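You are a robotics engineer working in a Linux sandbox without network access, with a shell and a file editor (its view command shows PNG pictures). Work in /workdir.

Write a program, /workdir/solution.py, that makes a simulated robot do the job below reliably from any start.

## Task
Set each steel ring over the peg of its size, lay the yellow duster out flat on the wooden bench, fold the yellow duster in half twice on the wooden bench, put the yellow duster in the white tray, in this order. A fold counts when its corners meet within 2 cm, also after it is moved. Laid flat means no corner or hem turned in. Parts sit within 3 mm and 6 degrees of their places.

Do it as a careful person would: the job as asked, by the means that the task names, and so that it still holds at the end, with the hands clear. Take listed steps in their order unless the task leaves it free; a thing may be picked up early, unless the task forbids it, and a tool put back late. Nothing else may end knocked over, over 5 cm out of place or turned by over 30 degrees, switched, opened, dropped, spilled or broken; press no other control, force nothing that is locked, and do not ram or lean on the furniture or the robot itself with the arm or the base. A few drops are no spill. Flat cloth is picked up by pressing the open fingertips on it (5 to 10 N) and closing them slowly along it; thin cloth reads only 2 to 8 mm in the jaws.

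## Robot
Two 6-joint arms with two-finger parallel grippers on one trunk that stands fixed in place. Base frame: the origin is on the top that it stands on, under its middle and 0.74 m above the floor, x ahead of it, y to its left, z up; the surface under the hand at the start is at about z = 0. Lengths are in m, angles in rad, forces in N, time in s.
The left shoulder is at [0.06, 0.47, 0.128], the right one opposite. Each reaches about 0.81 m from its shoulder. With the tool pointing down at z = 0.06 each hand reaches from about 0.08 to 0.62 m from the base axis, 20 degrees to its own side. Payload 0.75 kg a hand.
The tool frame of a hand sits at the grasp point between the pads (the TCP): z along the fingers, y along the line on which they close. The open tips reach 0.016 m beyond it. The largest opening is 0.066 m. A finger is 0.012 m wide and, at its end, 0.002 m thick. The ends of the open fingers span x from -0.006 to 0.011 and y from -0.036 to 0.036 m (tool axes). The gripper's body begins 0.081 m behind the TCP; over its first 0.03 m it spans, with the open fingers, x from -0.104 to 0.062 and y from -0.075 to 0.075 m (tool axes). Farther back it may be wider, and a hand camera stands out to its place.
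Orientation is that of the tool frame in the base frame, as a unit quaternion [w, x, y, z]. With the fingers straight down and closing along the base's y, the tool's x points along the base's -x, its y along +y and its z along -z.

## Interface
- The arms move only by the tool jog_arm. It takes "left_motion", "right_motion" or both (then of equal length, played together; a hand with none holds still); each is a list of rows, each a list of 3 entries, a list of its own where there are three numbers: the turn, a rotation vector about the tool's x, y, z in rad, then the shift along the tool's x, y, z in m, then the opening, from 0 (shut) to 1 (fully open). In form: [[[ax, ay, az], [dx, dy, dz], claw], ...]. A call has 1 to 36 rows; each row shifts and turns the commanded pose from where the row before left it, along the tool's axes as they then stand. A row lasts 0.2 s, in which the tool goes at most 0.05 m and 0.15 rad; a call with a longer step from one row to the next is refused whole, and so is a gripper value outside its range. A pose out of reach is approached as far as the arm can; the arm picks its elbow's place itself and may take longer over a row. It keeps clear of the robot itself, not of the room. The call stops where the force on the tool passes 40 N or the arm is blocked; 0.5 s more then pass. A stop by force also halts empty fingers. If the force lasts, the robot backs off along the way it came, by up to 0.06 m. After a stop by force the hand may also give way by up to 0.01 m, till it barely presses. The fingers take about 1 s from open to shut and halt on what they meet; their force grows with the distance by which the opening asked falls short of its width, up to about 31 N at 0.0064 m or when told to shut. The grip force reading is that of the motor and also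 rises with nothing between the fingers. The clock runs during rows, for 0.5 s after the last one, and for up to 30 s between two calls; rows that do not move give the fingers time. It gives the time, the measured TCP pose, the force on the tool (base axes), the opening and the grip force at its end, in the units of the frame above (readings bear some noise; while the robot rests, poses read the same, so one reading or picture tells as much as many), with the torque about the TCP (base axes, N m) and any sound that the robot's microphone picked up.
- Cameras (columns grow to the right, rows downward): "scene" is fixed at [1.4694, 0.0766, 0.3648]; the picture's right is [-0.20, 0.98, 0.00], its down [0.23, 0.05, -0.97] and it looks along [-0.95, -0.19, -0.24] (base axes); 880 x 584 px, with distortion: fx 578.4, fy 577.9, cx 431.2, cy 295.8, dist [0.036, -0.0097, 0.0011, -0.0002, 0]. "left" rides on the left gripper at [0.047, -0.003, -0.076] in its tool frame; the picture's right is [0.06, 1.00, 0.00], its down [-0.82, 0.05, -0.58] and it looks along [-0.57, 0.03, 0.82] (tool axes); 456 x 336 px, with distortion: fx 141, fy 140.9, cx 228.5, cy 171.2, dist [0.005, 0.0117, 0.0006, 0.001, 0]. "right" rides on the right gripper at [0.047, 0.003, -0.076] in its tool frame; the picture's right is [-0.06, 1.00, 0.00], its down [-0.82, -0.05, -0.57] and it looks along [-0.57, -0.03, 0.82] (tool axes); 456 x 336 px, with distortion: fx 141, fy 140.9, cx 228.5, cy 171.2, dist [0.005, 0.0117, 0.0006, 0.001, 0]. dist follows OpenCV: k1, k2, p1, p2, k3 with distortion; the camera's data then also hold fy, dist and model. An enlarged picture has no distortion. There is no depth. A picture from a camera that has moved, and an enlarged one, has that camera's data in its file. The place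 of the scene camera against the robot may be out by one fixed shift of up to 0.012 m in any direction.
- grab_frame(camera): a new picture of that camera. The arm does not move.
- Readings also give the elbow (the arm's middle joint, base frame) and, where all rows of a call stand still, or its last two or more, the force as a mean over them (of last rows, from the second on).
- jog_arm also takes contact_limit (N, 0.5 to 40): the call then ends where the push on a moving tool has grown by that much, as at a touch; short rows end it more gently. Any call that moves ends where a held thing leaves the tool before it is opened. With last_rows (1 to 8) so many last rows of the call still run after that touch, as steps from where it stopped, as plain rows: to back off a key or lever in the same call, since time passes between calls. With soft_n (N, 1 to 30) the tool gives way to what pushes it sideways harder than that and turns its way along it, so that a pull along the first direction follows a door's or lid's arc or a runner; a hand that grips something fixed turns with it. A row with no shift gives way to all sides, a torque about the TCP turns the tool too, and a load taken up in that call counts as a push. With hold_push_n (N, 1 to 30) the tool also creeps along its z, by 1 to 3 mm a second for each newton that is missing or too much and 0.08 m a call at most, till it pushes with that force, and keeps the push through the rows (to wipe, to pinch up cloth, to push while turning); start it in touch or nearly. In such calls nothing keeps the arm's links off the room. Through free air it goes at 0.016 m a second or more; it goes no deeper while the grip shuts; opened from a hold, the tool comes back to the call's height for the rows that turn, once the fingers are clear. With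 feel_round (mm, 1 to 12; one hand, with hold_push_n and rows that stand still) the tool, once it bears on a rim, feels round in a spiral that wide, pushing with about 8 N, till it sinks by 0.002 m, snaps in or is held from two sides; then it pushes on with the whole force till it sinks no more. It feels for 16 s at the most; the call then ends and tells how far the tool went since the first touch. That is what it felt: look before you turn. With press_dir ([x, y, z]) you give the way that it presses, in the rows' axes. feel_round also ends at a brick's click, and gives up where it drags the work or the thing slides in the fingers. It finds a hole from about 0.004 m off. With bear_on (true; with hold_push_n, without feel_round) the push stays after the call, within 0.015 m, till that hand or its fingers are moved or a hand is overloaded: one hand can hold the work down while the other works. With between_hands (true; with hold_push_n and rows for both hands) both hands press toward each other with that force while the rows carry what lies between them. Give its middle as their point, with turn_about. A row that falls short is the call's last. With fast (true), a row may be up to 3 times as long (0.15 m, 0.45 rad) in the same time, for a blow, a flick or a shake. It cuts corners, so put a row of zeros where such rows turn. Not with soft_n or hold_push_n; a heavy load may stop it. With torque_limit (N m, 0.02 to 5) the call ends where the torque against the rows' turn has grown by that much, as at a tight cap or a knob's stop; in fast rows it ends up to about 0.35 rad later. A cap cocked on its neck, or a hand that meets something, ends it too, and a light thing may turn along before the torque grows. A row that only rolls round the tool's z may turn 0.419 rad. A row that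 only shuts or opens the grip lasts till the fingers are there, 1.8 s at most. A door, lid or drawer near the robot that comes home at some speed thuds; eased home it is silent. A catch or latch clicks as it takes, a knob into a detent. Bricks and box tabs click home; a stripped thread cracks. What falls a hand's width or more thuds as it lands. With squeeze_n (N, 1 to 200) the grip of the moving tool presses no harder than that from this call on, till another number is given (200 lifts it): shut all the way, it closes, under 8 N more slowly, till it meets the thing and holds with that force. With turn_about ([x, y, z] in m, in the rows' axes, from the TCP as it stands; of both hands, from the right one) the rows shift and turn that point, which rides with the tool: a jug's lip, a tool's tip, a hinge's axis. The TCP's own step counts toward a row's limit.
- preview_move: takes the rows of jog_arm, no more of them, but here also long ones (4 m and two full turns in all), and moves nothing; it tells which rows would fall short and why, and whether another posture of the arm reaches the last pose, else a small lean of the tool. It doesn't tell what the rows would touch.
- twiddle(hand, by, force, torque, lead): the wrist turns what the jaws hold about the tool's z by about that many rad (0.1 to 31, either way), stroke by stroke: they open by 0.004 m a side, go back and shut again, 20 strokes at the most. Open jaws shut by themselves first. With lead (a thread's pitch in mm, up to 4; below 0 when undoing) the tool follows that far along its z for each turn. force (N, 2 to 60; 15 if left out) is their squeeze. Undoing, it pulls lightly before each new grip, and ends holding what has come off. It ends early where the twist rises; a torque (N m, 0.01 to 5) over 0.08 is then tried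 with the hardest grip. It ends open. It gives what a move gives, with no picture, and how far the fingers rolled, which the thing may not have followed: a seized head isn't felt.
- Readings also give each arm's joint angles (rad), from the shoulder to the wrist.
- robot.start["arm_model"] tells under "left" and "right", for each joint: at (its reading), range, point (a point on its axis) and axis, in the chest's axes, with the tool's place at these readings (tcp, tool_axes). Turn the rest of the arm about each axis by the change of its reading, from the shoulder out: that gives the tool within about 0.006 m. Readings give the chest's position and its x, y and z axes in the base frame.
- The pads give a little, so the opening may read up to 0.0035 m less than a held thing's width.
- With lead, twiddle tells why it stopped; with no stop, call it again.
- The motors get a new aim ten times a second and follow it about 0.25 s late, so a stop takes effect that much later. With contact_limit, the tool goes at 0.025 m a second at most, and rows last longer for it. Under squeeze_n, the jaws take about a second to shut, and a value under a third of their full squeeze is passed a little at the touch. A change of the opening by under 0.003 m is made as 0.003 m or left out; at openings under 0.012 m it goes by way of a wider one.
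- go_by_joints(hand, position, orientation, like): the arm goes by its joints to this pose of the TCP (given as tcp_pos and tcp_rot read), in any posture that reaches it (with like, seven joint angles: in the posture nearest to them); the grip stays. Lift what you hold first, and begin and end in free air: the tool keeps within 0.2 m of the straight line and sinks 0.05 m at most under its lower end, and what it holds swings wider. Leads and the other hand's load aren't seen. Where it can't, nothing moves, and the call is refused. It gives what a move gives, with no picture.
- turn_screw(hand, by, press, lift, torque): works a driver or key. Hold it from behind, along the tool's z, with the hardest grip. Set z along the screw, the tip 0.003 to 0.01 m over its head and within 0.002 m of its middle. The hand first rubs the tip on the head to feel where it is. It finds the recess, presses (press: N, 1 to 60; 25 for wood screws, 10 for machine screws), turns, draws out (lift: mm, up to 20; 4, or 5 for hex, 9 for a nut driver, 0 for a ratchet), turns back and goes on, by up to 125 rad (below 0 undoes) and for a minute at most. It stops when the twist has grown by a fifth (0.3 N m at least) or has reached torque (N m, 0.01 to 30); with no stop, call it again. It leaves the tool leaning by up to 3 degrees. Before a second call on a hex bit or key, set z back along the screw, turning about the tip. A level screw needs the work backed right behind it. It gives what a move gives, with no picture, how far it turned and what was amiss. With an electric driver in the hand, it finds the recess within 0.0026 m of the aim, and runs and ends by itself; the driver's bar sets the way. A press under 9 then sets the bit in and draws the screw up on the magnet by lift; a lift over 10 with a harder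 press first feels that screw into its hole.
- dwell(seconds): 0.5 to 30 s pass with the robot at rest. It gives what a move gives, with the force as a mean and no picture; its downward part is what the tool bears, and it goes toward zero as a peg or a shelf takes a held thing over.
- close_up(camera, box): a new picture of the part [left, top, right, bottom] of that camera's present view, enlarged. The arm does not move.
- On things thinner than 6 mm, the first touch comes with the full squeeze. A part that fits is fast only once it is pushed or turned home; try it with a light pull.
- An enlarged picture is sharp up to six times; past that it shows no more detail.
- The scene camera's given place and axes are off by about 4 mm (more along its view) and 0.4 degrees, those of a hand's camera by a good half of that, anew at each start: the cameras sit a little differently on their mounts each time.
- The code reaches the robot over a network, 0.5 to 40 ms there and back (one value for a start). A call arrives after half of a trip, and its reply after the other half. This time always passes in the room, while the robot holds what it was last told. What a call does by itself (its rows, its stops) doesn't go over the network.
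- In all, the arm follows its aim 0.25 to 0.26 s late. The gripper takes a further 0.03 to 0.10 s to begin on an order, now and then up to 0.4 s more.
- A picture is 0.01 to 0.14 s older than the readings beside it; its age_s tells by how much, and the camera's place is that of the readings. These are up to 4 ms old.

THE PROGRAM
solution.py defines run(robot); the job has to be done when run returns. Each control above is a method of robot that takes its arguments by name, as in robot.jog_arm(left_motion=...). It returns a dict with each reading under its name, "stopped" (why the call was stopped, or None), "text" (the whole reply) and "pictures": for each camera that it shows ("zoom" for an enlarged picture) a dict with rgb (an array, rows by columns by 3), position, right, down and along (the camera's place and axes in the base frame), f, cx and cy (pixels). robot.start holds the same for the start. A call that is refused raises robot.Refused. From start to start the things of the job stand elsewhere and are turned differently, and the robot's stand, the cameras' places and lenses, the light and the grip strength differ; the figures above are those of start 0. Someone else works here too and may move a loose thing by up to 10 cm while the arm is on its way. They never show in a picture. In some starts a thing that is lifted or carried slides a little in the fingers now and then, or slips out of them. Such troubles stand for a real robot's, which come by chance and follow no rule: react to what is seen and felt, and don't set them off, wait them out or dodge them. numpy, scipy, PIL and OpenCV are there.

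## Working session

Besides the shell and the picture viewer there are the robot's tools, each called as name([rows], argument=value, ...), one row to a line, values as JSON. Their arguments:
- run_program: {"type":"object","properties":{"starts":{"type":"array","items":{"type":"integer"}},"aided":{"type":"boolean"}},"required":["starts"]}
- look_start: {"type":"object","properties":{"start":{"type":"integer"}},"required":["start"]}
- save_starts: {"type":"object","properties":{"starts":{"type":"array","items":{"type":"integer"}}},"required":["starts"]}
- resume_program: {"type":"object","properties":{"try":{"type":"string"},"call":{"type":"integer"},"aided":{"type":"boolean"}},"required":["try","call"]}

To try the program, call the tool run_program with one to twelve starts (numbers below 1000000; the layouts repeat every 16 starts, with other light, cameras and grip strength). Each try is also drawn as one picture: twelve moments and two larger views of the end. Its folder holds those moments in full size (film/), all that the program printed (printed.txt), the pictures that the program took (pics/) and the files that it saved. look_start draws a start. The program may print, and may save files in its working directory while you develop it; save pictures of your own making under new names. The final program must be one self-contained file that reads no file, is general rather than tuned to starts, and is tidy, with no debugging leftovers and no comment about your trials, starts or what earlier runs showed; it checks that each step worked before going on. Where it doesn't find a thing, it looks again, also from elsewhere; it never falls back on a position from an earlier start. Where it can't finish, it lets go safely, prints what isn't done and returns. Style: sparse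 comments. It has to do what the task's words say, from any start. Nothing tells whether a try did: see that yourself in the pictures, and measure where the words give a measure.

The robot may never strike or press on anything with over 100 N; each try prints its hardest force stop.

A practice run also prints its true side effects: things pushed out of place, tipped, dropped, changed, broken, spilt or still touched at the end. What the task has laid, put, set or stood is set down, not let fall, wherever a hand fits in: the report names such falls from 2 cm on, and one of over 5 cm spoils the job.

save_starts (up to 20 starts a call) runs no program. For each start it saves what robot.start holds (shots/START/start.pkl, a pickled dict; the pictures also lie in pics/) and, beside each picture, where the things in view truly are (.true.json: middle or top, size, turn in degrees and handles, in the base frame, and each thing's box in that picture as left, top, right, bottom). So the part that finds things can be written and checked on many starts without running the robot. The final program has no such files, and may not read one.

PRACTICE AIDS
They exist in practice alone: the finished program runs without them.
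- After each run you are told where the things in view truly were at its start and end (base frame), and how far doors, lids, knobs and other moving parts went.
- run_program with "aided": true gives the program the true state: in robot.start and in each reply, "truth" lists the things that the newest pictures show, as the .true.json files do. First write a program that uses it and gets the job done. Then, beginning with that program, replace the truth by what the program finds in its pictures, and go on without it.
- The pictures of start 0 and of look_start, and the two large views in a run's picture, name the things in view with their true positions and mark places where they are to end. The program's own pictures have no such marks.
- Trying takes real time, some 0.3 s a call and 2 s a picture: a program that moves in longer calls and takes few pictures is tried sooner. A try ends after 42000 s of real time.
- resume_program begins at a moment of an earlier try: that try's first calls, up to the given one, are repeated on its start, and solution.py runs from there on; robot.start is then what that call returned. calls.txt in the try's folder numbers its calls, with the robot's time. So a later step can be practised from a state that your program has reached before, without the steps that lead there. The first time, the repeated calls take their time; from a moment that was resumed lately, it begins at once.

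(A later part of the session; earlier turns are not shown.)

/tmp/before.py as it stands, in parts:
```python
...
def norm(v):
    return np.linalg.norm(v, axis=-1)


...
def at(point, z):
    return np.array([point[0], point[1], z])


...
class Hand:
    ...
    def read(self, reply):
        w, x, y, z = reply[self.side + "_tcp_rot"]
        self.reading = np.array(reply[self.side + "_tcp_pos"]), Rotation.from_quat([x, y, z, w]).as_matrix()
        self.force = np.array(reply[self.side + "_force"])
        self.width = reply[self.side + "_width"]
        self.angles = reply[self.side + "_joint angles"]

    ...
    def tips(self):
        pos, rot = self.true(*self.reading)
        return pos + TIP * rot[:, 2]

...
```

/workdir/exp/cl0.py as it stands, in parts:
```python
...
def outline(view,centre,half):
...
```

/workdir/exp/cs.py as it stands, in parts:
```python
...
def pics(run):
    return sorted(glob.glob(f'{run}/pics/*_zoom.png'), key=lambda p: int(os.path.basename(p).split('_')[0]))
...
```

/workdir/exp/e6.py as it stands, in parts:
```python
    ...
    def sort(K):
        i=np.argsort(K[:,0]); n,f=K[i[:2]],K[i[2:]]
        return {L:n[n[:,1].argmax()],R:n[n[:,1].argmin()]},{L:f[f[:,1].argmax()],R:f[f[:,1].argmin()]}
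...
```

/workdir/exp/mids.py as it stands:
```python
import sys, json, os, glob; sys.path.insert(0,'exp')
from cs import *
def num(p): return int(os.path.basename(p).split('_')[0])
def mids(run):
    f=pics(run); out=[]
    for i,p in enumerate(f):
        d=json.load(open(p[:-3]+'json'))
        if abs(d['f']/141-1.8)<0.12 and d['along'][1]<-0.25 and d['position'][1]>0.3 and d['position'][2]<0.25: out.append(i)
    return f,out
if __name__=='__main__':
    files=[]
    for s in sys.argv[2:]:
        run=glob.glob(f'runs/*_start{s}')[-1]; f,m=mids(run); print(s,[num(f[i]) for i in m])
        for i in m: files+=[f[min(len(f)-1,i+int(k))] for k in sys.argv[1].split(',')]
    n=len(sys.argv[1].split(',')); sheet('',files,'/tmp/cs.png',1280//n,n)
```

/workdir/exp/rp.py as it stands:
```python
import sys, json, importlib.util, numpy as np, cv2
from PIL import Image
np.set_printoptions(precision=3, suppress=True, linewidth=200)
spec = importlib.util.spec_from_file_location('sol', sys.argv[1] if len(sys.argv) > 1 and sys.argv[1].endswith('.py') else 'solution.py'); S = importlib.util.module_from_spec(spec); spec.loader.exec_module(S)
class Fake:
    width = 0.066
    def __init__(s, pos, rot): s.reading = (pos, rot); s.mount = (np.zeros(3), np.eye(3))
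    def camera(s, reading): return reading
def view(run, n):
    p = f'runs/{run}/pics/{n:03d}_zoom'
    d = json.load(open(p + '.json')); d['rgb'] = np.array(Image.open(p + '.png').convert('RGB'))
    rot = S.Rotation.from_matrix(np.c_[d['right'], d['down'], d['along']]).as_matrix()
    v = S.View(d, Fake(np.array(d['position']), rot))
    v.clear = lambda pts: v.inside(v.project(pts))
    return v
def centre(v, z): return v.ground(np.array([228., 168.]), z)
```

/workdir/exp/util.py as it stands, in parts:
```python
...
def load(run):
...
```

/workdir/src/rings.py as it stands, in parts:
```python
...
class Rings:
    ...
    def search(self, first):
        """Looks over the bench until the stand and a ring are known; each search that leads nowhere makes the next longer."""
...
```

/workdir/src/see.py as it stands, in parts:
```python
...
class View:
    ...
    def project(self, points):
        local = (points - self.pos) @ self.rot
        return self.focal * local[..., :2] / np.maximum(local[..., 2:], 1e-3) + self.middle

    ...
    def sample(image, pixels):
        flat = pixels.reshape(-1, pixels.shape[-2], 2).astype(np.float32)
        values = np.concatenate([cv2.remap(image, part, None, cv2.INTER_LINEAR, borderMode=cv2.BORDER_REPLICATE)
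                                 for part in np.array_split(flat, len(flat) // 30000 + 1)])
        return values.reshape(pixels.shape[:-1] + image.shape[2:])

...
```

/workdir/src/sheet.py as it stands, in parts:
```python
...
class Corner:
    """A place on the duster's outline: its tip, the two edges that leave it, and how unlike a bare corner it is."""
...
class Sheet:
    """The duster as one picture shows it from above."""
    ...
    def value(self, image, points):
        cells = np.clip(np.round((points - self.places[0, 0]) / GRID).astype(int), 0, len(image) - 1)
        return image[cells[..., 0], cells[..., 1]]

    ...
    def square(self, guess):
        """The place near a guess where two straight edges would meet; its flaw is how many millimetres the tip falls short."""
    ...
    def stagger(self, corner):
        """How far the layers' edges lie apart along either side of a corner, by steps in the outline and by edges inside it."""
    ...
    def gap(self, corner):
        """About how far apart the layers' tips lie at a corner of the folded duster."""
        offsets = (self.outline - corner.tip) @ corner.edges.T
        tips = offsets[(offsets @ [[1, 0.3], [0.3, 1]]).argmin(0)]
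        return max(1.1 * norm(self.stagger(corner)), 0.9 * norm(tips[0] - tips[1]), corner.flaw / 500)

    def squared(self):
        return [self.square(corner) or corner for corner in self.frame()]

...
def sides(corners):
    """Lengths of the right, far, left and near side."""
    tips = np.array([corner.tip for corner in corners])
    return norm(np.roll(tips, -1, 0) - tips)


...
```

```bash
cd /workdir && cat > exp/terms.py <<'E'
exec(open('exp/rp.py').read())
sys.path.insert(0,'exp'); from mids import mids, num, sheet as csheet; import glob
files=[]
for s in sys.argv[1:]:
    if s.endswith('.py'): continue
    run=glob.glob(f'runs/*_start{s}')[-1]; f,m=mids(run); run=run[5:]
    for i in m:
        out=[]
        for k in (1,3):
            try:
                v=view(run,num(f[i+k])); sh=S.Sheet(v,centre(v,0.006),0.3,0.006); cs=sh.squared()
                c=view(run,num(f[i+k+1])); ce=centre(c,0.005); cl=S.Sheet(c,ce,0.1,0.005)
                g=S.Corner(ce-0.03*cs[0].inward,cs[0].edges); co=cl.square(g)
                off=(cl.outline-co.tip)@co.edges.T; tips=off[(off@[[1,.3],[.3,1]]).argmin(0)]
                out.append(f'sides {(S.sides(cs)*1000).round()} c0 {(cs[0].tip[:2]*1000).round()} stag {(cl.stagger(co)*1000).round()} tips {S.norm(tips[0]-tips[1])*1000:.0f} flaw {co.flaw:.0f} gap {cl.gap(co)*1000:.0f}')
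            except Exception as e: out.append(repr(e)[:40])
        v=view(run,num(f[i-2])); t=S.Sheet(v,centre(v,0.0035),0.1,0.0035)
        print(s,num(f[i]),' | '.join(out)); files.append(f[i+3])
csheet('',files,'/tmp/cs.png',320,4)
E
python3 exp/terms.py 233 235 232 224 225 226 227 228 229 230 231 234 2>&1 | cut -c1-220; python3 - <<'E'
import sys; sys.path.insert(0,'/workdir/exp')
import cv2, numpy as np
t=[]
for s,n in ((233,510),(233,946),(233,1564),(235,843),(235,1434),(232,386)):
    im=cv2.imread(f'/workdir/runs/034_start{s}/pics/{n:03d}_zoom.png'); im=cv2.resize(im[40:300,90:370],(426,396),interpolation=cv2.INTER_CUBIC); cv2.putText(im,f'{s}/{n}',(2,16),0,0.6,(255,0,0),2); t.append(im)
cv2.imwrite('/tmp/cs.png',np.vstack([np.hstack(t[:3]),np.hstack(t[3:])]))
E
```

```text
233 487 sides [146. 145. 148. 142.] c0 [287. 388.] stag [ 8. 42.] tips 9 flaw 3 gap 47 | sides [146. 143. 148. 146.] c0 [284. 382.] stag [17. 15.] tips 24 flaw 4 gap 25
233 926 sides [168. 151. 159. 144.] c0 [257. 387.] stag [18.  2.] tips 3 flaw 2 gap 20 | sides [171. 151. 158. 144.] c0 [248. 386.] stag [19.  3.] tips 2 flaw 2 gap 21
233 1543 sides [148. 145. 148. 144.] c0 [280. 383.] stag [33. 55.] tips 9 flaw 2 gap 71 | sides [149. 145. 146. 143.] c0 [276. 383.] stag [29. 17.] tips 8 flaw 1 gap 36
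235 820 sides [148. 153. 148. 153.] c0 [273. 243.] stag [5. 2.] tips 3 flaw 1 gap 6 | sides [149. 151. 149. 152.] c0 [262. 236.] stag [3. 1.] tips 5 flaw -1 gap 4
235 1413 sides [172. 158. 159. 151.] c0 [243. 249.] stag [4. 1.] tips 2 flaw 3 gap 6 | sides [178. 164. 162. 152.] c0 [234. 255.] stag [2. 2.] tips 2 flaw 2 gap 4
232 366 sides [148. 149. 147. 145.] c0 [277. 266.] stag [13. 12.] tips 15 flaw 4 gap 19 | sides [148. 149. 147. 144.] c0 [269. 268.] stag [11. 11.] tips 19 flaw 2 gap 17
224 508 sides [144. 146. 144. 146.] c0 [271. 284.] stag [7. 2.] tips 1 flaw 1 gap 8 | sides [145. 145. 144. 145.] c0 [267. 284.] stag [5. 5.] tips 10 flaw 1 gap 9
225 391 sides [147. 149. 147. 144.] c0 [292. 276.] stag [4. 6.] tips 8 flaw 0 gap 8 | sides [148. 151. 148. 146.] c0 [287. 272.] stag [3. 4.] tips 7 flaw -0 gap 6
226 384 sides [149. 146. 148. 145.] c0 [296. 275.] stag [10.  4.] tips 4 flaw 3 gap 12 | sides [149. 146. 147. 144.] c0 [295. 276.] stag [6. 4.] tips 7 flaw 2 gap 7
227 1406 sides [149. 147. 147. 147.] c0 [275. 253.] stag [7. 4.] tips 4 flaw 3 gap 8 | sides [150. 148. 148. 147.] c0 [271. 254.] stag [4. 2.] tips 7 flaw 2 gap 6
228 1700 sides [146. 150. 147. 149.] c0 [294. 286.] stag [6. 1.] tips 2 flaw 3 gap 7 | sides [147. 149. 147. 146.] c0 [293. 287.] stag [3. 3.] tips 5 flaw 0 gap 5
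229 416 sides [149. 148. 149. 149.] c0 [270. 258.] stag [4. 6.] tips 5 flaw 5 gap 10 | sides [151. 148. 149. 148.] c0 [269. 258.] stag [4. 2.] tips 7 flaw 3 gap 6
230 555 sides [149. 149. 148. 146.] c0 [288. 284.] stag [1. 1.] tips 5 flaw 1 gap 5 | sides [149. 148. 148. 145.] c0 [284. 283.] stag [1. 2.] tips 2 flaw 0 gap 2
231 760 sides [148. 146. 146. 144.] c0 [296. 284.] stag [10.  2.] tips 2 flaw 3 gap 12 | sides [148. 146. 146. 144.] c0 [292. 285.] stag [3. 3.] tips 3 flaw 2 gap 5
234 721 sides [157. 152. 151. 153.] c0 [274. 241.] stag [3. 3.] tips 2 flaw 3 gap 6 | sides [159. 152. 151. 151.] c0 [271. 243.] stag [3. 2.] tips 4 flaw -0 gap 4
```

View /tmp/cs.png

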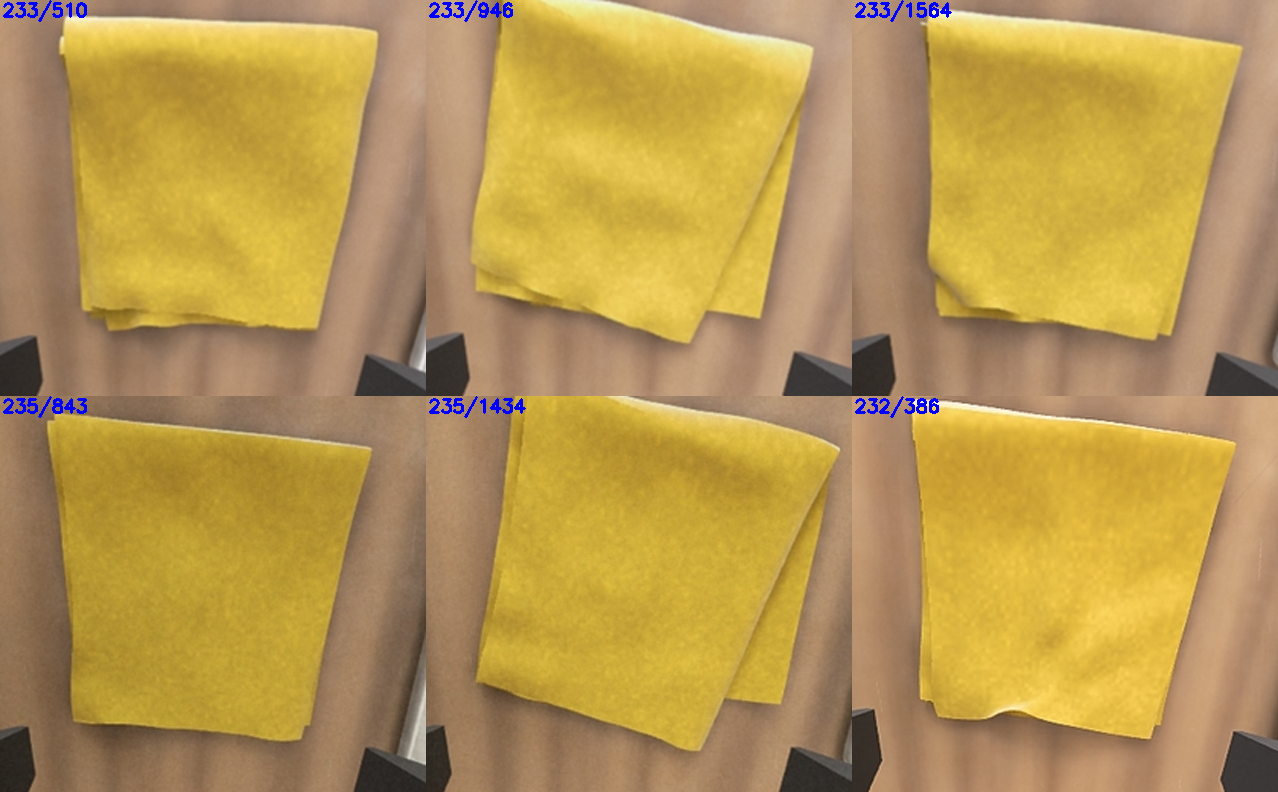

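```bash
cd /workdir && cat > exp/midt.py <<'E'
exec(open('exp/rp.py').read())
sys.path.insert(0,'exp'); from mids import mids, num, sheet as csheet; import glob
def inner(sh, guess):
    tip, shown = guess.tip, sh.outline[sh.value(sh.hidden, sh.outline) == 0]
    for band in (0.03, 0.015):
        for along, aside in (guess.edges[::-1], guess.edges):
            runs, depths = (shown - tip) @ along, (shown - tip) @ aside
            rim = [depths[near].min() for run in np.arange(0.01, 0.07, 0.004) if (near := (abs(runs - run) < 0.002) & (abs(depths) < band)).any()]
            if len(rim) < 3: return None
            tip = tip + (np.sort(rim)[-3] if abs(aside[0]) > 0.7 else np.median(rim)) * aside
    return tip
for run in sorted(glob.glob('runs/034_start*')+glob.glob('runs/033_start*')+glob.glob('runs/032_start*')):
    f,m=mids(run); run=run[5:]
    for i in m:
        try:
            o=view(run,num(f[i-3])); cs=S.Sheet(o,centre(o,0.004),0.3,0.004).squared()
            v=view(run,num(f[i-2])); ce=centre(v,0.0035); t=S.Sheet(v,ce,0.1,0.0035).square(S.Corner(ce-0.03*cs[0].inward,cs[0].edges))
            v=view(run,num(f[i])); ce=centre(v,0.0035); g=S.Corner(ce-0.03*t.inward,t.edges); sh=S.Sheet(v,ce,0.09,0.0035)
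            a=sh.square(g); b=inner(sh,g)
            print(run[-3:],num(f[i]),'old',None if a is None else ((a.tip-g.tip)[:2]*1000).round(0),'new',None if b is None else ((b-g.tip)[:2]*1000).round(0))
        except Exception as e: print(run[-3:],num(f[i]),repr(e)[:50])
E
python3 exp/midt.py | paste - - | cut -c1-170
cat > exp/ff.py <<'E'
import sys, json, os, glob; sys.path.insert(0,'exp')
exec(open('exp/rp.py').read())
from mids import num, sheet as csheet, pics
def firsts(run):
    f=pics(run); out=[]
    for i,p in enumerate(f[:-4]):
        d=json.load(open(p[:-3]+'json'))
        if abs(d['f']/141-0.75/0.44)<0.06 and d['position'][2]>0.3 and all(abs(json.load(open(q[:-3]+'json'))['f']/141-2)<0.12 for q in f[i+1:i+5]): out.append(i)
    return f,out
if __name__=='__main__':
    tiles=[]
    for s in sys.argv[1:]:
        run=glob.glob(f'runs/*_start{s}')[-1]; f,m=firsts(run)
        for i in m:
            v=view(run[5:],num(f[i])); sh=S.Sheet(v,centre(v,0.004),0.3,0.004); cs=sh.squared()
            print(s,num(f[i]),(S.sides(cs)*1000).round(),end='; ')
            pl=S.at(sh.middle,0.004)+np.stack(np.meshgrid(np.arange(-0.105,0.105,0.00115),np.arange(0.18,-0.18,-0.00115),[0.]),-1)[:,:,0]
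            im=np.ascontiguousarray(v.sample(v.rgb,v.project(pl))[...,::-1]); cv2.putText(im,f'{s}/{num(f[i])}',(2,14),0,0.5,(255,0,0),2); tiles.append(im)
    while len(tiles)%7: tiles.append(0*tiles[0])
    cv2.imwrite('/tmp/cs.png',np.vstack([np.hstack(tiles[i:i+7]) for i in range(0,len(tiles),7)]))
E
python3 exp/ff.py 227 230 232 235 234 225
```

```text
193 498 Trouble('the duster is not to be seen')	195 488 Trouble('the duster is not to be seen')
197 475 Trouble('the camera does not show the place')	199 394 Trouble('the camera does not show the place')
201 610 Trouble('the camera does not show the place')	203 549 AttributeError("'NoneType' object has no attribute
204 526 Trouble('the duster is not to be seen')	205 508 Trouble('the camera does not show the place')
209 533 Trouble('the camera does not show the place')	210 501 Trouble('the camera does not show the place')
217 551 Trouble('the camera does not show the place')	219 412 AttributeError("'NoneType' object has no attribute
224 508 old [-26.  -1.] new [-26.  -1.]	225 391 old [-24.  -3.] new [-24.  -3.]
226 384 old [-22.   1.] new [-20.   1.]	227 1406 old [-24. -11.] new [-23. -11.]
228 1700 old [-18.  -3.] new [-16.  -3.]	229 416 old [-23.  -2.] new [-22.  -2.]
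230 555 old [-19.   4.] new [-19.   4.]	231 760 old [-17.   0.] new [-16.   0.]
232 366 old [-30.  -5.] new [-29.  -5.]	233 487 old [22.  4.] new None
233 926 old None new [-26.  -0.]	233 1543 old [-27.   1.] new [-27.   1.]
234 721 old [-23.  -8.] new [-22.  -8.]	235 820 old [-24. -11.] new [-22. -12.]
235 1413 old [-26. -15.] new [-25. -17.]	
227 538 [148. 297. 146. 298.]; 227 932 [146. 302. 144. 308.]; 227 1200 [139. 298. 141. 302.]; 227 1368 [149. 296. 146. 297.]; 230 374 [149. 296. 147. 295.]; 230 517 [149. 293. 147. 290.]; 232 312 [150. 303. 146. 306.]; 232 1169 [151. 302. 145. 303.]; 232 1471 [152. 304. 141. 311.]; 235 360 [147. 307. 145. 313.]; 235 508 [146. 303. 141. 312.]; 235 783 [150. 301. 146. 302.]; 235 1201 [147. 300. 142. 304.]; 235 1375 [151. 303. 145. 305.]; 235 1863 [150. 302. 146. 305.]; 234 679 [150. 303. 143. 308.]; 225 353 [149. 300. 147. 303.]; 
```

View /tmp/cs.png

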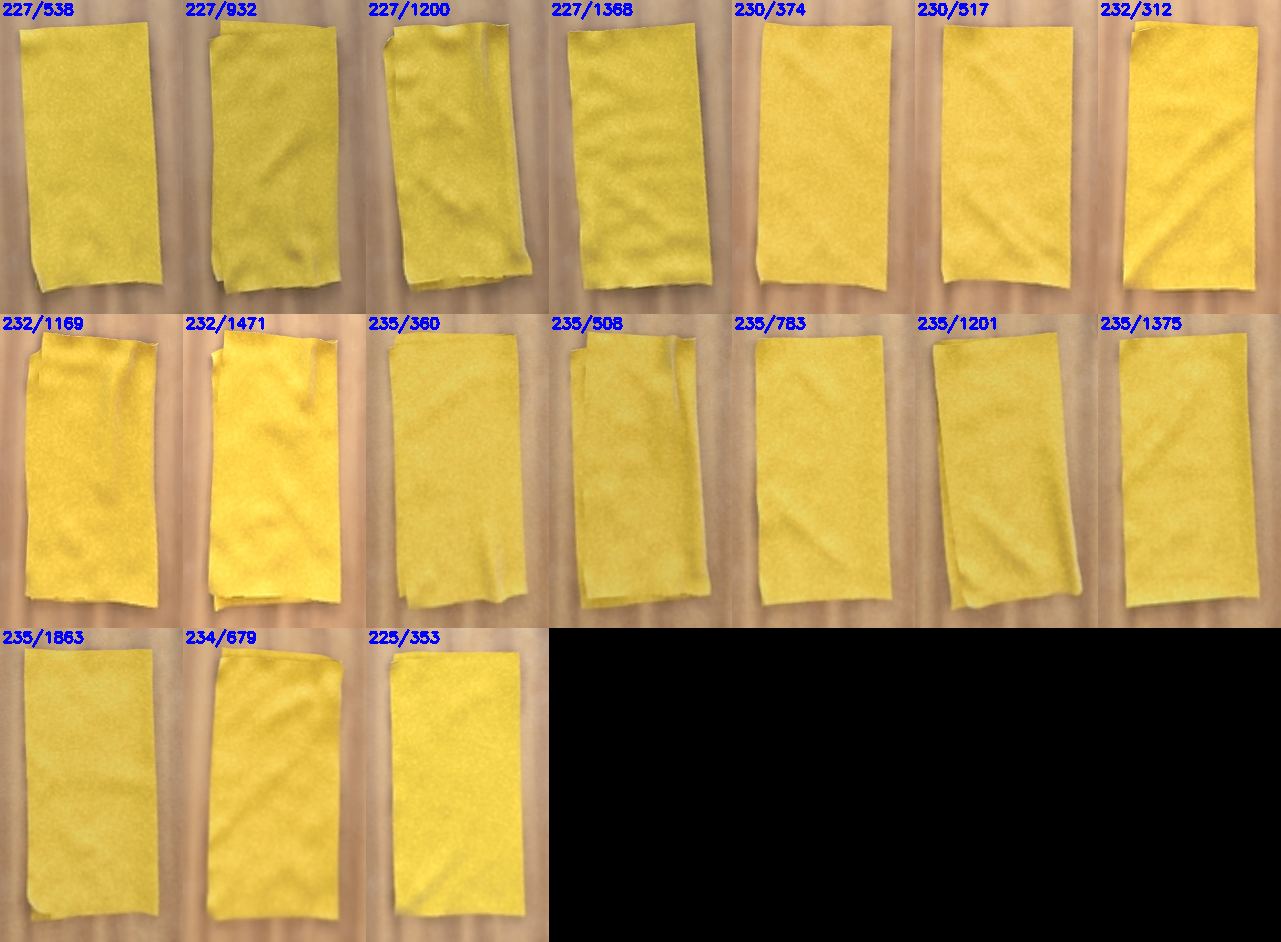

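```bash
cd /workdir && sed -i 's/a=sh.square(g); b=inner(sh,g)/g=S.Corner(g.tip-[0.023,0.004,0],g.edges); b=inner(sh,g); g=S.Corner(b,g.edges); a=sh.square(g); b=inner(sh,g)/; s/+glob.glob(.runs\/033_start\*.)+glob.glob(.runs\/032_start\*.)//' exp/midt.py && python3 exp/midt.py | paste - - - | cut -c1-170; ls runs/032_start193 | head; grep -h -A14 'fold1' runs/032_start193/printed.txt | grep -i 'pinch\|hang\|measure' | head -8 | cut -c1-260
```

```text
224 508 old [-0. -0.] new [0. 0.]	225 391 old [-1. -0.] new [0. 0.]	226 384 old [-1.  0.] new [0. 0.]
227 1406 old [-1. -0.] new [0. 0.]	228 1700 old [-2. -0.] new [0. 0.]	229 416 old [-2.  0.] new [0. 0.]
230 555 old [-0.  0.] new [0. 0.]	231 760 old [-1. -0.] new [-0.  0.]	232 366 old [-1. -0.] new [0. 0.]
233 487 old [-0.  1.] new [-0.  0.]	233 926 old [-21.   0.] new [0. 0.]	233 1543 old [-0.  0.] new [0. 0.]
234 721 old [-2.  0.] new [0. 0.]	235 820 old [-2.  1.] new [-0. -0.]	235 1413 old [-22.  -3.] new [0. 0.]
calls.txt
film
film.png
log.pkl
log.txt
moves.pkl
pics
printed.txt
solution.py
```

```bash
cd /workdir && sed -n '/^def dev_pinch/,/^def /p;/^def dev_hang/,/^def /p' src/dev.py | cut -c1-250 | head -30; grep -n -i 'pinch.*45\|^.*HANG\|MEASURE' runs/032_start193/log.txt | tail -8 | cut -c1-300
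```

```text
def dev_pinch(body, hand, opening, info):
    DEV['tag'] = 'up ' + DEV['step']; body.picture(hand, hand.tips - 0.03 * UP, 2.2)
    log('PINCH', DEV['step'], hand.side, round(opening * 1000), info, 'w', round(hand.width * 1000, 1), 'OK' if hand.width > 0.0008 else 'FAIL')
    T = dev_truth('yellow duster')
    if T: log('   corners from tips', ((np.array(T['own_corners']) - hand.tips) * 1000).round().astype(int).tolist())
def dev_down(body, poses):
def dev_hang(body):
    tag = DEV['tag']; dev_scene(body, np.mean([h.tips for h in body.hands if h.grip < 0.1], 0) - 0.13 * UP, 2.2, 'hang ' + DEV['step']); dev_cloth('hang ' + DEV['step']); DEV['tag'] = tag
def dev_spread():
586:DUSTER hang pair open 0.07 top 0.354 own [[599, -52, 43], [592, -68, 335], [600, 215, 349], [604, 231, 67]] sides [293 283 282 284] diag [406 402]
639:MEASURE 0 blunt [1, 0, 3, 1] sides [294, 290, 294, 294] dents [2, 1, 1, 2] moved [[0, 0], [1, -2], [2, 0], [0, 1]] own [1, 0, 3, 2] z [1, 9, 1, 1] err [[-5, 4], [-6, 3], [-4, 2], [-4, 0]]
653:  [2369s t=467.1 #389] L [0.29, 0.205, 0.009, -1.567, -0.015, -0.011] e [2.6, -6.4, 9.1][2, 15, 16] F [-0.9, -1.0, 3.6] w 4.1 R [0.289, -0.05, 0.017, 1.579, 0.007, 0.004] e [1.7, -2.3, 0.7][-2, -8, 0] F [-1.9, -3.4, 1.1] w 4.3 stopped in row 10 (left hand): the held thing left the tool; the comm
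657:PINCH fold1 left 45 off [ 1.1 -0.5  2.2] roll 2/-6 tilt 0.00 F 9.4 w 1.8 OK
660:PINCH fold1 right 45 off [-0.2 -0.4  1.3] roll 1/4 tilt 0.00 F 8.1 w 1.8 OK
663:  pic 96 scene hang fold1
664:DUSTER hang fold1 open 0.1 top 0.182 own [[162, -49, 32], [152, -45, 31], [138, 251, 34], [145, 242, 36]] sides [ 11 296  12 292] diag [301 287]
690:MEASURE 1 blunt [3, 4, 3, 1] sides [148, 296, 146, 297] dents [1, 1, 0, 1] moved [[0, -1], [0, -2], [-1, 0], [0, 0]]
```

```bash
cd /workdir && cat > exp/f1.py <<'E'
import glob,re,ast,numpy as np
for run in sorted(glob.glob('runs/03[0-3]_start*')+glob.glob('runs/02[789]_start*')):
    try: L=open(run+'/log.txt').read().split('\n')
    except: continue
    for i,l in enumerate(L):
        if l.startswith('PINCH fold1 left'):
            blk=L[i:i+45]
            w=[re.search(r' w ([\d.]+)',x).group(1) for x in blk if x.startswith('PINCH fold1')][:2]
            F=[re.search(r' F ([-\d.]+)',x).group(1) for x in blk if x.startswith('PINCH fold1')][:2]
            h=[x for x in blk if x.startswith('DUSTER hang fold1')]
            if not h: continue
            o=np.array(ast.literal_eval(re.search(r'own (\[\[.*?\]\])',h[0]).group(1)),float); o=o[np.argsort(o[:,1])]
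            s=[x for x in L[i:i+90] if x.startswith('DUSTER') and not x.startswith('DUSTER hang')]
            e=np.array(ast.literal_eval(re.search(r'own (\[\[.*?\]\])',s[0]).group(1)),float) if s else o*0; e=e[np.argsort(e[:,1])]
            st=[re.findall(r' w ([\d.]+)',x) for x in L[i-6:i] if x.startswith('  [')][-2:]
            dz=lambda a: (lambda a: a[1,2]-a[0,2])(a[np.argsort(a[:,0])])
            print(run[5:8]+run[-3:],'w',*w,'st',*['/'.join(x) for x in st],'dz %3d %3d'%(dz(o[2:]),dz(o[:2])),'end %2d %2d'%(np.linalg.norm(e[2]-e[3]),np.linalg.norm(e[0]-e[1])))
E
python3 exp/f1.py | paste - - | cut -c1-150
```

```text
027112 w 2.2 2.2 st 2.2/2.4 2.2/2.2 dz  -2   2 end 10 10	027113 w 1.9 1.9 st 1.9/1.9 1.9/1.9 dz  -1  -2 end  6  9
027114 w 1.8 1.8 st 1.8/1.8 1.8/1.8 dz  21   6 end 18  9	027115 w 2.3 2.3 st 2.3/2.3 2.3/2.3 dz   3   1 end  6 13
027115 w 1.9 2.3 st 1.9/2.3 1.9/2.3 dz   9   3 end 11 24	027116 w 1.8 1.8 st 1.8/1.8 1.8/1.8 dz  -4  13 end 12  8
027118 w 2.2 2.4 st 2.4/2.6 2.2/2.4 dz  -2  -5 end 12 26	027119 w 1.5 1.9 st 1.5/1.9 1.5/1.9 dz   6   3 end  3  1
027119 w 1.9 1.5 st 1.9/1.5 1.9/1.5 dz   3 -23 end 19 29	027120 w 2.0 1.8 st 2.0/1.8 2.0/1.8 dz   1  13 end  7 13
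027121 w 2.0 1.9 st 2.0/2.0 2.0/1.9 dz  -2   1 end 17  3	027121 w 1.9 1.9 st 1.9/2.0 1.9/1.9 dz  -5   8 end  7 14
027123 w 2.0 2.0 st 2.0/2.0 2.0/2.0 dz  -4  -8 end 11  8	027123 w 2.2 2.0 st 2.2/2.0 2.2/2.0 dz  -4   5 end 12  7
027126 w 2.1 1.9 st 2.2/2.1 2.1/1.9 dz  -1   6 end  9  8	028128 w 1.7 2.0 st 1.7/2.0 1.7/2.0 dz   1  11 end 12 25
028129 w 2.3 2.1 st 3.9/2.1 2.3/2.1 dz   4   0 end 11 14	028131 w 2.3 1.9 st 2.3/1.9 2.3/1.9 dz  -1   6 end  6  7
028132 w 2.0 2.0 st 2.0/2.0 2.0/2.0 dz   3   2 end 17  4	028133 w 2.1 2.2 st 2.1/2.6 2.1/2.2 dz   4   0 end  5  9
028134 w 1.9 2.2 st 1.6/2.2 1.9/2.2 dz   3   2 end  8 29	028135 w 1.7 1.7 st 1.7/2.0 1.7/1.7 dz   4   0 end  5 10
028137 w 1.9 1.9 st 1.9/1.9 1.9/1.9 dz   1   5 end 12 12	028138 w 1.8 1.8 st 1.8/1.8 1.8/1.8 dz   0   5 end 13  8
028140 w 2.0 2.0 st 2.0/2.0 2.0/2.0 dz   5   3 end  8  6	028141 w 2.1 2.1 st 2.1/2.1 2.1/2.1 dz  -5   2 end 17  8
029144 w 2.1 2.1 st 2.1/2.1 2.1/2.1 dz  -7   2 end 19  5	029144 w 2.1 2.1 st 2.1/2.1 2.1/2.1 dz   2   2 end 14  7
029145 w 2.0 2.0 st 2.0/2.0 2.0/2.0 dz  -2   1 end 14  9	029145 w 2.0 2.0 st 2.4/2.0 2.0/2.0 dz  15  15 end 27 35
029146 w 2.0 2.0 st 2.0/2.0 2.0/2.0 dz   2  -2 end  7 12	029146 w 2.2 2.2 st 2.3/2.2 2.2/2.2 dz   6  18 end 14 35
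029147 w 1.9 2.3 st 2.1/2.3 1.9/2.3 dz   4   0 end  8  6	029152 w 1.9 1.9 st 1.9/1.9 1.9/1.9 dz   2   1 end  8 14
029152 w 2.1 2.1 st 2.1/2.1 2.1/2.1 dz  -1 -19 end 25 18	029153 w 1.9 1.9 st 1.9/1.9 1.9/1.9 dz -10   3 end 26 10
029154 w 1.7 1.7 st 2.0/1.7 1.7/1.7 dz   4  -6 end 11 19	029154 w 1.7 1.7 st 1.7/2.0 1.7/1.7 dz   2   0 end 12 11
029155 w 2.3 2.1 st 2.8/2.2 2.3/2.1 dz   0   2 end 14  7	029155 w 1.9 2.1 st 2.0/2.2 1.9/2.1 dz   1  -1 end  8  4
029156 w 2.2 2.2 st 2.2/3.4 2.2/2.2 dz   1   5 end  4  9	029156 w 2.1 1.9 st 2.1/1.9 2.1/1.9 dz -16   0 end 17 12
029157 w 1.8 2.3 st 1.8/2.3 1.8/2.3 dz  14   1 end 36 16	029157 w 1.8 2.3 st 2.1/2.3 1.8/2.3 dz   5   4 end 15 12
029158 w 2.3 1.9 st 4.2/1.9 2.3/1.9 dz   0  -1 end 12  7	029158 w 2.3 2.3 st 2.3/3.0 2.3/2.3 dz   5   9 end  9 19
029159 w 2.2 2.2 st 2.2/2.2 2.2/2.2 dz   2  -1 end  8  4	030160 w 1.8 1.8 st 1.8/1.8 1.8/1.8 dz  -6  -2 end 17 10
030162 w 2.3 2.3 st 2.5/2.3 2.3/2.3 dz   0  -2 end  7 11	030163 w 2.0 1.7 st 2.0/1.7 2.0/1.7 dz  20   6 end 43 23
030169 w 1.9 1.9 st 1.9/1.9 1.9/1.9 dz  -2   0 end 12 12	030170 w 2.0 2.0 st 2.0/2.0 2.0/2.0 dz   2  -3 end 10  6
030170 w 1.7 2.0 st 2.0/2.0 1.7/2.0 dz   7   4 end 25  7	030171 w 2.1 2.0 st 2.2/2.1 2.1/2.0 dz  20   7 end 39 15
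030172 w 2.1 1.9 st 4.2/1.9 2.1/1.9 dz  -5   5 end  9 12	030173 w 2.0 2.0 st 2.0/2.0 2.0/2.0 dz  -1   3 end 11 16
030174 w 1.8 1.8 st 2.0/1.8 1.8/1.8 dz  -3   1 end  7  9	030175 w 2.0 2.0 st 2.0/2.0 2.0/2.0 dz  20 -15 end 40 27
031176 w 2.1 2.1 st 2.1/2.1 2.1/2.1 dz   5   2 end  5 15	031177 w 1.8 1.8 st 1.8/1.8 1.8/1.8 dz   0   2 end 15  8
031178 w 2.2 2.2 st 2.2/2.2 2.2/2.2 dz  -1   1 end 19  9	031178 w 2.2 2.2 st 2.2/2.2 2.2/2.2 dz  -6 -11 end  7  6
031179 w 2.1 2.1 st 2.1/2.1 2.1/2.1 dz  10  -4 end 14  8	031184 w 2.1 2.1 st 2.1/2.1 2.1/2.1 dz   4   5 end 14  5
031185 w 2.0 2.0 st 2.0/2.0 2.0/2.0 dz  -1   0 end  6 14	031186 w 2.2 2.2 st 2.2/2.2 2.2/2.2 dz   0  16 end 19 23
031186 w 2.0 2.0 st 2.0/2.2 2.0/2.0 dz  -2  -2 end 14  7	031187 w 2.0 2.0 st 2.0/2.0 2.0/2.0 dz   3 -20 end 18 20
031187 w 2.2 2.0 st 2.2/2.0 2.2/2.0 dz   2   5 end  5  8	031189 w 1.9 1.9 st 1.9/1.9 1.9/1.9 dz  -1   0 end  7  4
031190 w 1.8 1.8 st 1.8/1.8 1.8/1.8 dz   2  -4 end  9 11	031191 w 1.9 2.1 st 2.1/2.2 1.9/2.1 dz   0  -1 end 10  5
032192 w 2.2 2.2 st 2.2/2.2 2.2/2.2 dz   2  -3 end 11 17	032192 w 2.0 1.8 st 2.0/1.8 2.0/1.8 dz   6  -3 end 18 17
032193 w 1.8 1.8 st 1.8/1.8 1.8/1.8 dz   2   1 end  8  8	032194 w 1.7 1.7 st 2.0/1.7 1.7/1.7 dz   0  22 end 23 44
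032195 w 2.0 2.0 st 2.0/2.0 2.0/2.0 dz  -1  -1 end  5  2	032195 w 2.0 2.0 st 2.0/2.0 2.0/2.0 dz  -1   0 end 11  8
032196 w 1.8 1.8 st 1.8/1.8 1.8/1.8 dz  -1   2 end  5  9	032197 w 2.2 2.6 st 2.2/2.9 2.2/2.6 dz   1   2 end  7  9
032198 w 1.9 1.9 st 1.6/1.9 1.9/1.9 dz  -6  -1 end 11 11	032199 w 1.8 2.2 st 1.8/2.2 1.8/2.2 dz   6   3 end 28  7
032200 w 1.8 1.8 st 1.8/1.8 1.8/1.8 dz   7  -1 end 16  5	032201 w 1.8 1.8 st 1.8/1.8 1.8/1.8 dz   1   0 end  5 10
032202 w 2.1 2.1 st 2.1/2.1 2.1/2.1 dz   4   2 end 21 11	032203 w 1.9 1.9 st 1.9/1.9 1.9/1.9 dz   1   1 end 14 11
033204 w 2.1 2.1 st 2.1/2.1 2.1/2.1 dz   2   0 end  9 10	033205 w 1.9 1.9 st 1.9/1.9 1.9/1.9 dz   0  -1 end  9 14
033209 w 1.9 1.9 st 3.2/1.9 1.9/1.9 dz   5   2 end 18  9	033210 w 2.2 2.2 st 2.2/2.2 2.2/2.2 dz   1  -1 end 11  6
033211 w 1.8 1.6 st 1.9/1.6 1.8/1.6 dz  -1  -3 end  2  7	033217 w 2.4 2.0 st 2.4/2.0 2.4/2.0 dz   2   0 end  5 11
033218 w 2.3 2.2 st 2.3/2.2 2.3/2.2 dz   0  -1 end 12 15	033219 w 2.1 1.9 st 2.2/2.1 2.1/1.9 dz   0   2 end 15 12
```

```bash
cd /workdir && cat > exp/ff2.py <<'E'
exec(open('exp/ff.py').read().split("if __name__")[0])
tiles=[]; files=[]
for s in (227,230,232,235,233):
    run=glob.glob(f'runs/*_start{s}')[-1]; f,m=firsts(run)
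    for i in m:
        j=max(k for k in range(i) if abs(json.load(open(f[k][:-3]+'json'))['f']/141-1.5)<0.05)
        v=view(run[5:],num(f[j])); sh=S.Sheet(v,centre(v,0.002),0.3,0.002); cs=sh.squared()
        print(s,num(f[i]),(S.sides(cs)*1000).round(),'%.3f'%sh.area, 'diag',round(1000*(S.norm(cs[0].tip-cs[2].tip)-S.norm(cs[1].tip-cs[3].tip))),end='; ')
        pl=S.at(sh.middle,0.002)+np.stack(np.meshgrid(np.arange(-0.17,0.17,0.0016),np.arange(0.17,-0.17,-0.0016),[0.]),-1)[:,:,0]
        g=v.sample(v.logs,v.project(pl))[...,:2].mean(2); g=g-cv2.GaussianBlur(g,(0,0),12); im=cv2.cvtColor(np.clip(128+900*g,0,255).astype(np.uint8),cv2.COLOR_GRAY2BGR)
        cv2.putText(im,f'{s}/{num(f[i])}',(2,14),0,0.5,(255,0,0),2); tiles.append(im)
        if num(f[i]) in (538,374,360,1863,1201,312): files.append(f[i+3])
while len(tiles)%6: tiles.append(0*tiles[0])
csheet('',files,'/tmp/c2.png',tiles[0].shape[1],6)
cv2.imwrite('/tmp/cs.png',np.vstack([np.hstack(tiles[i:i+6]) for i in range(0,len(tiles),6)]+[cv2.imread('/tmp/c2.png')]))
E
python3 exp/ff2.py
```

```text
227 538 [291. 289. 289. 300.] 1.023 diag -2; 227 932 [293. 293. 290. 297.] 1.027 diag 4; 227 1200 [291. 293. 287. 296.] 1.016 diag 7; 227 1368 [294. 294. 291. 298.] 1.029 diag 5; 230 374 [298. 296. 293. 289.] 1.039 diag -8; 230 517 [297. 295. 294. 291.] 1.044 diag -2; 232 312 [288. 296. 291. 290.] 1.012 diag 11; 232 1169 [298. 292. 294. 301.] 1.048 diag 7; 232 1471 [299. 296. 291. 306.] 1.058 diag -5; 235 360 [295. 291. 291. 304.] 1.045 diag 15; 235 508 [300. 294. 289. 307.] 1.059 diag 0; 235 783 [300. 298. 292. 303.] 1.062 diag 6; 235 1201 [299. 298. 292. 305.] 1.068 diag 4; 235 1375 [301. 296. 291. 308.] 1.063 diag 7; 235 1863 [297. 297. 292. 306.] 1.061 diag -2; 233 447 [294. 292. 290. 292.] 1.019 diag -10; 233 886 [293.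 291. 291. 291.] 1.013 diag -8; 233 1505 [294. 291. 291. 291.] 1.022 diag -3; 233 1905 [294. 292. 292. 290.] 1.018 diag 5; 
```

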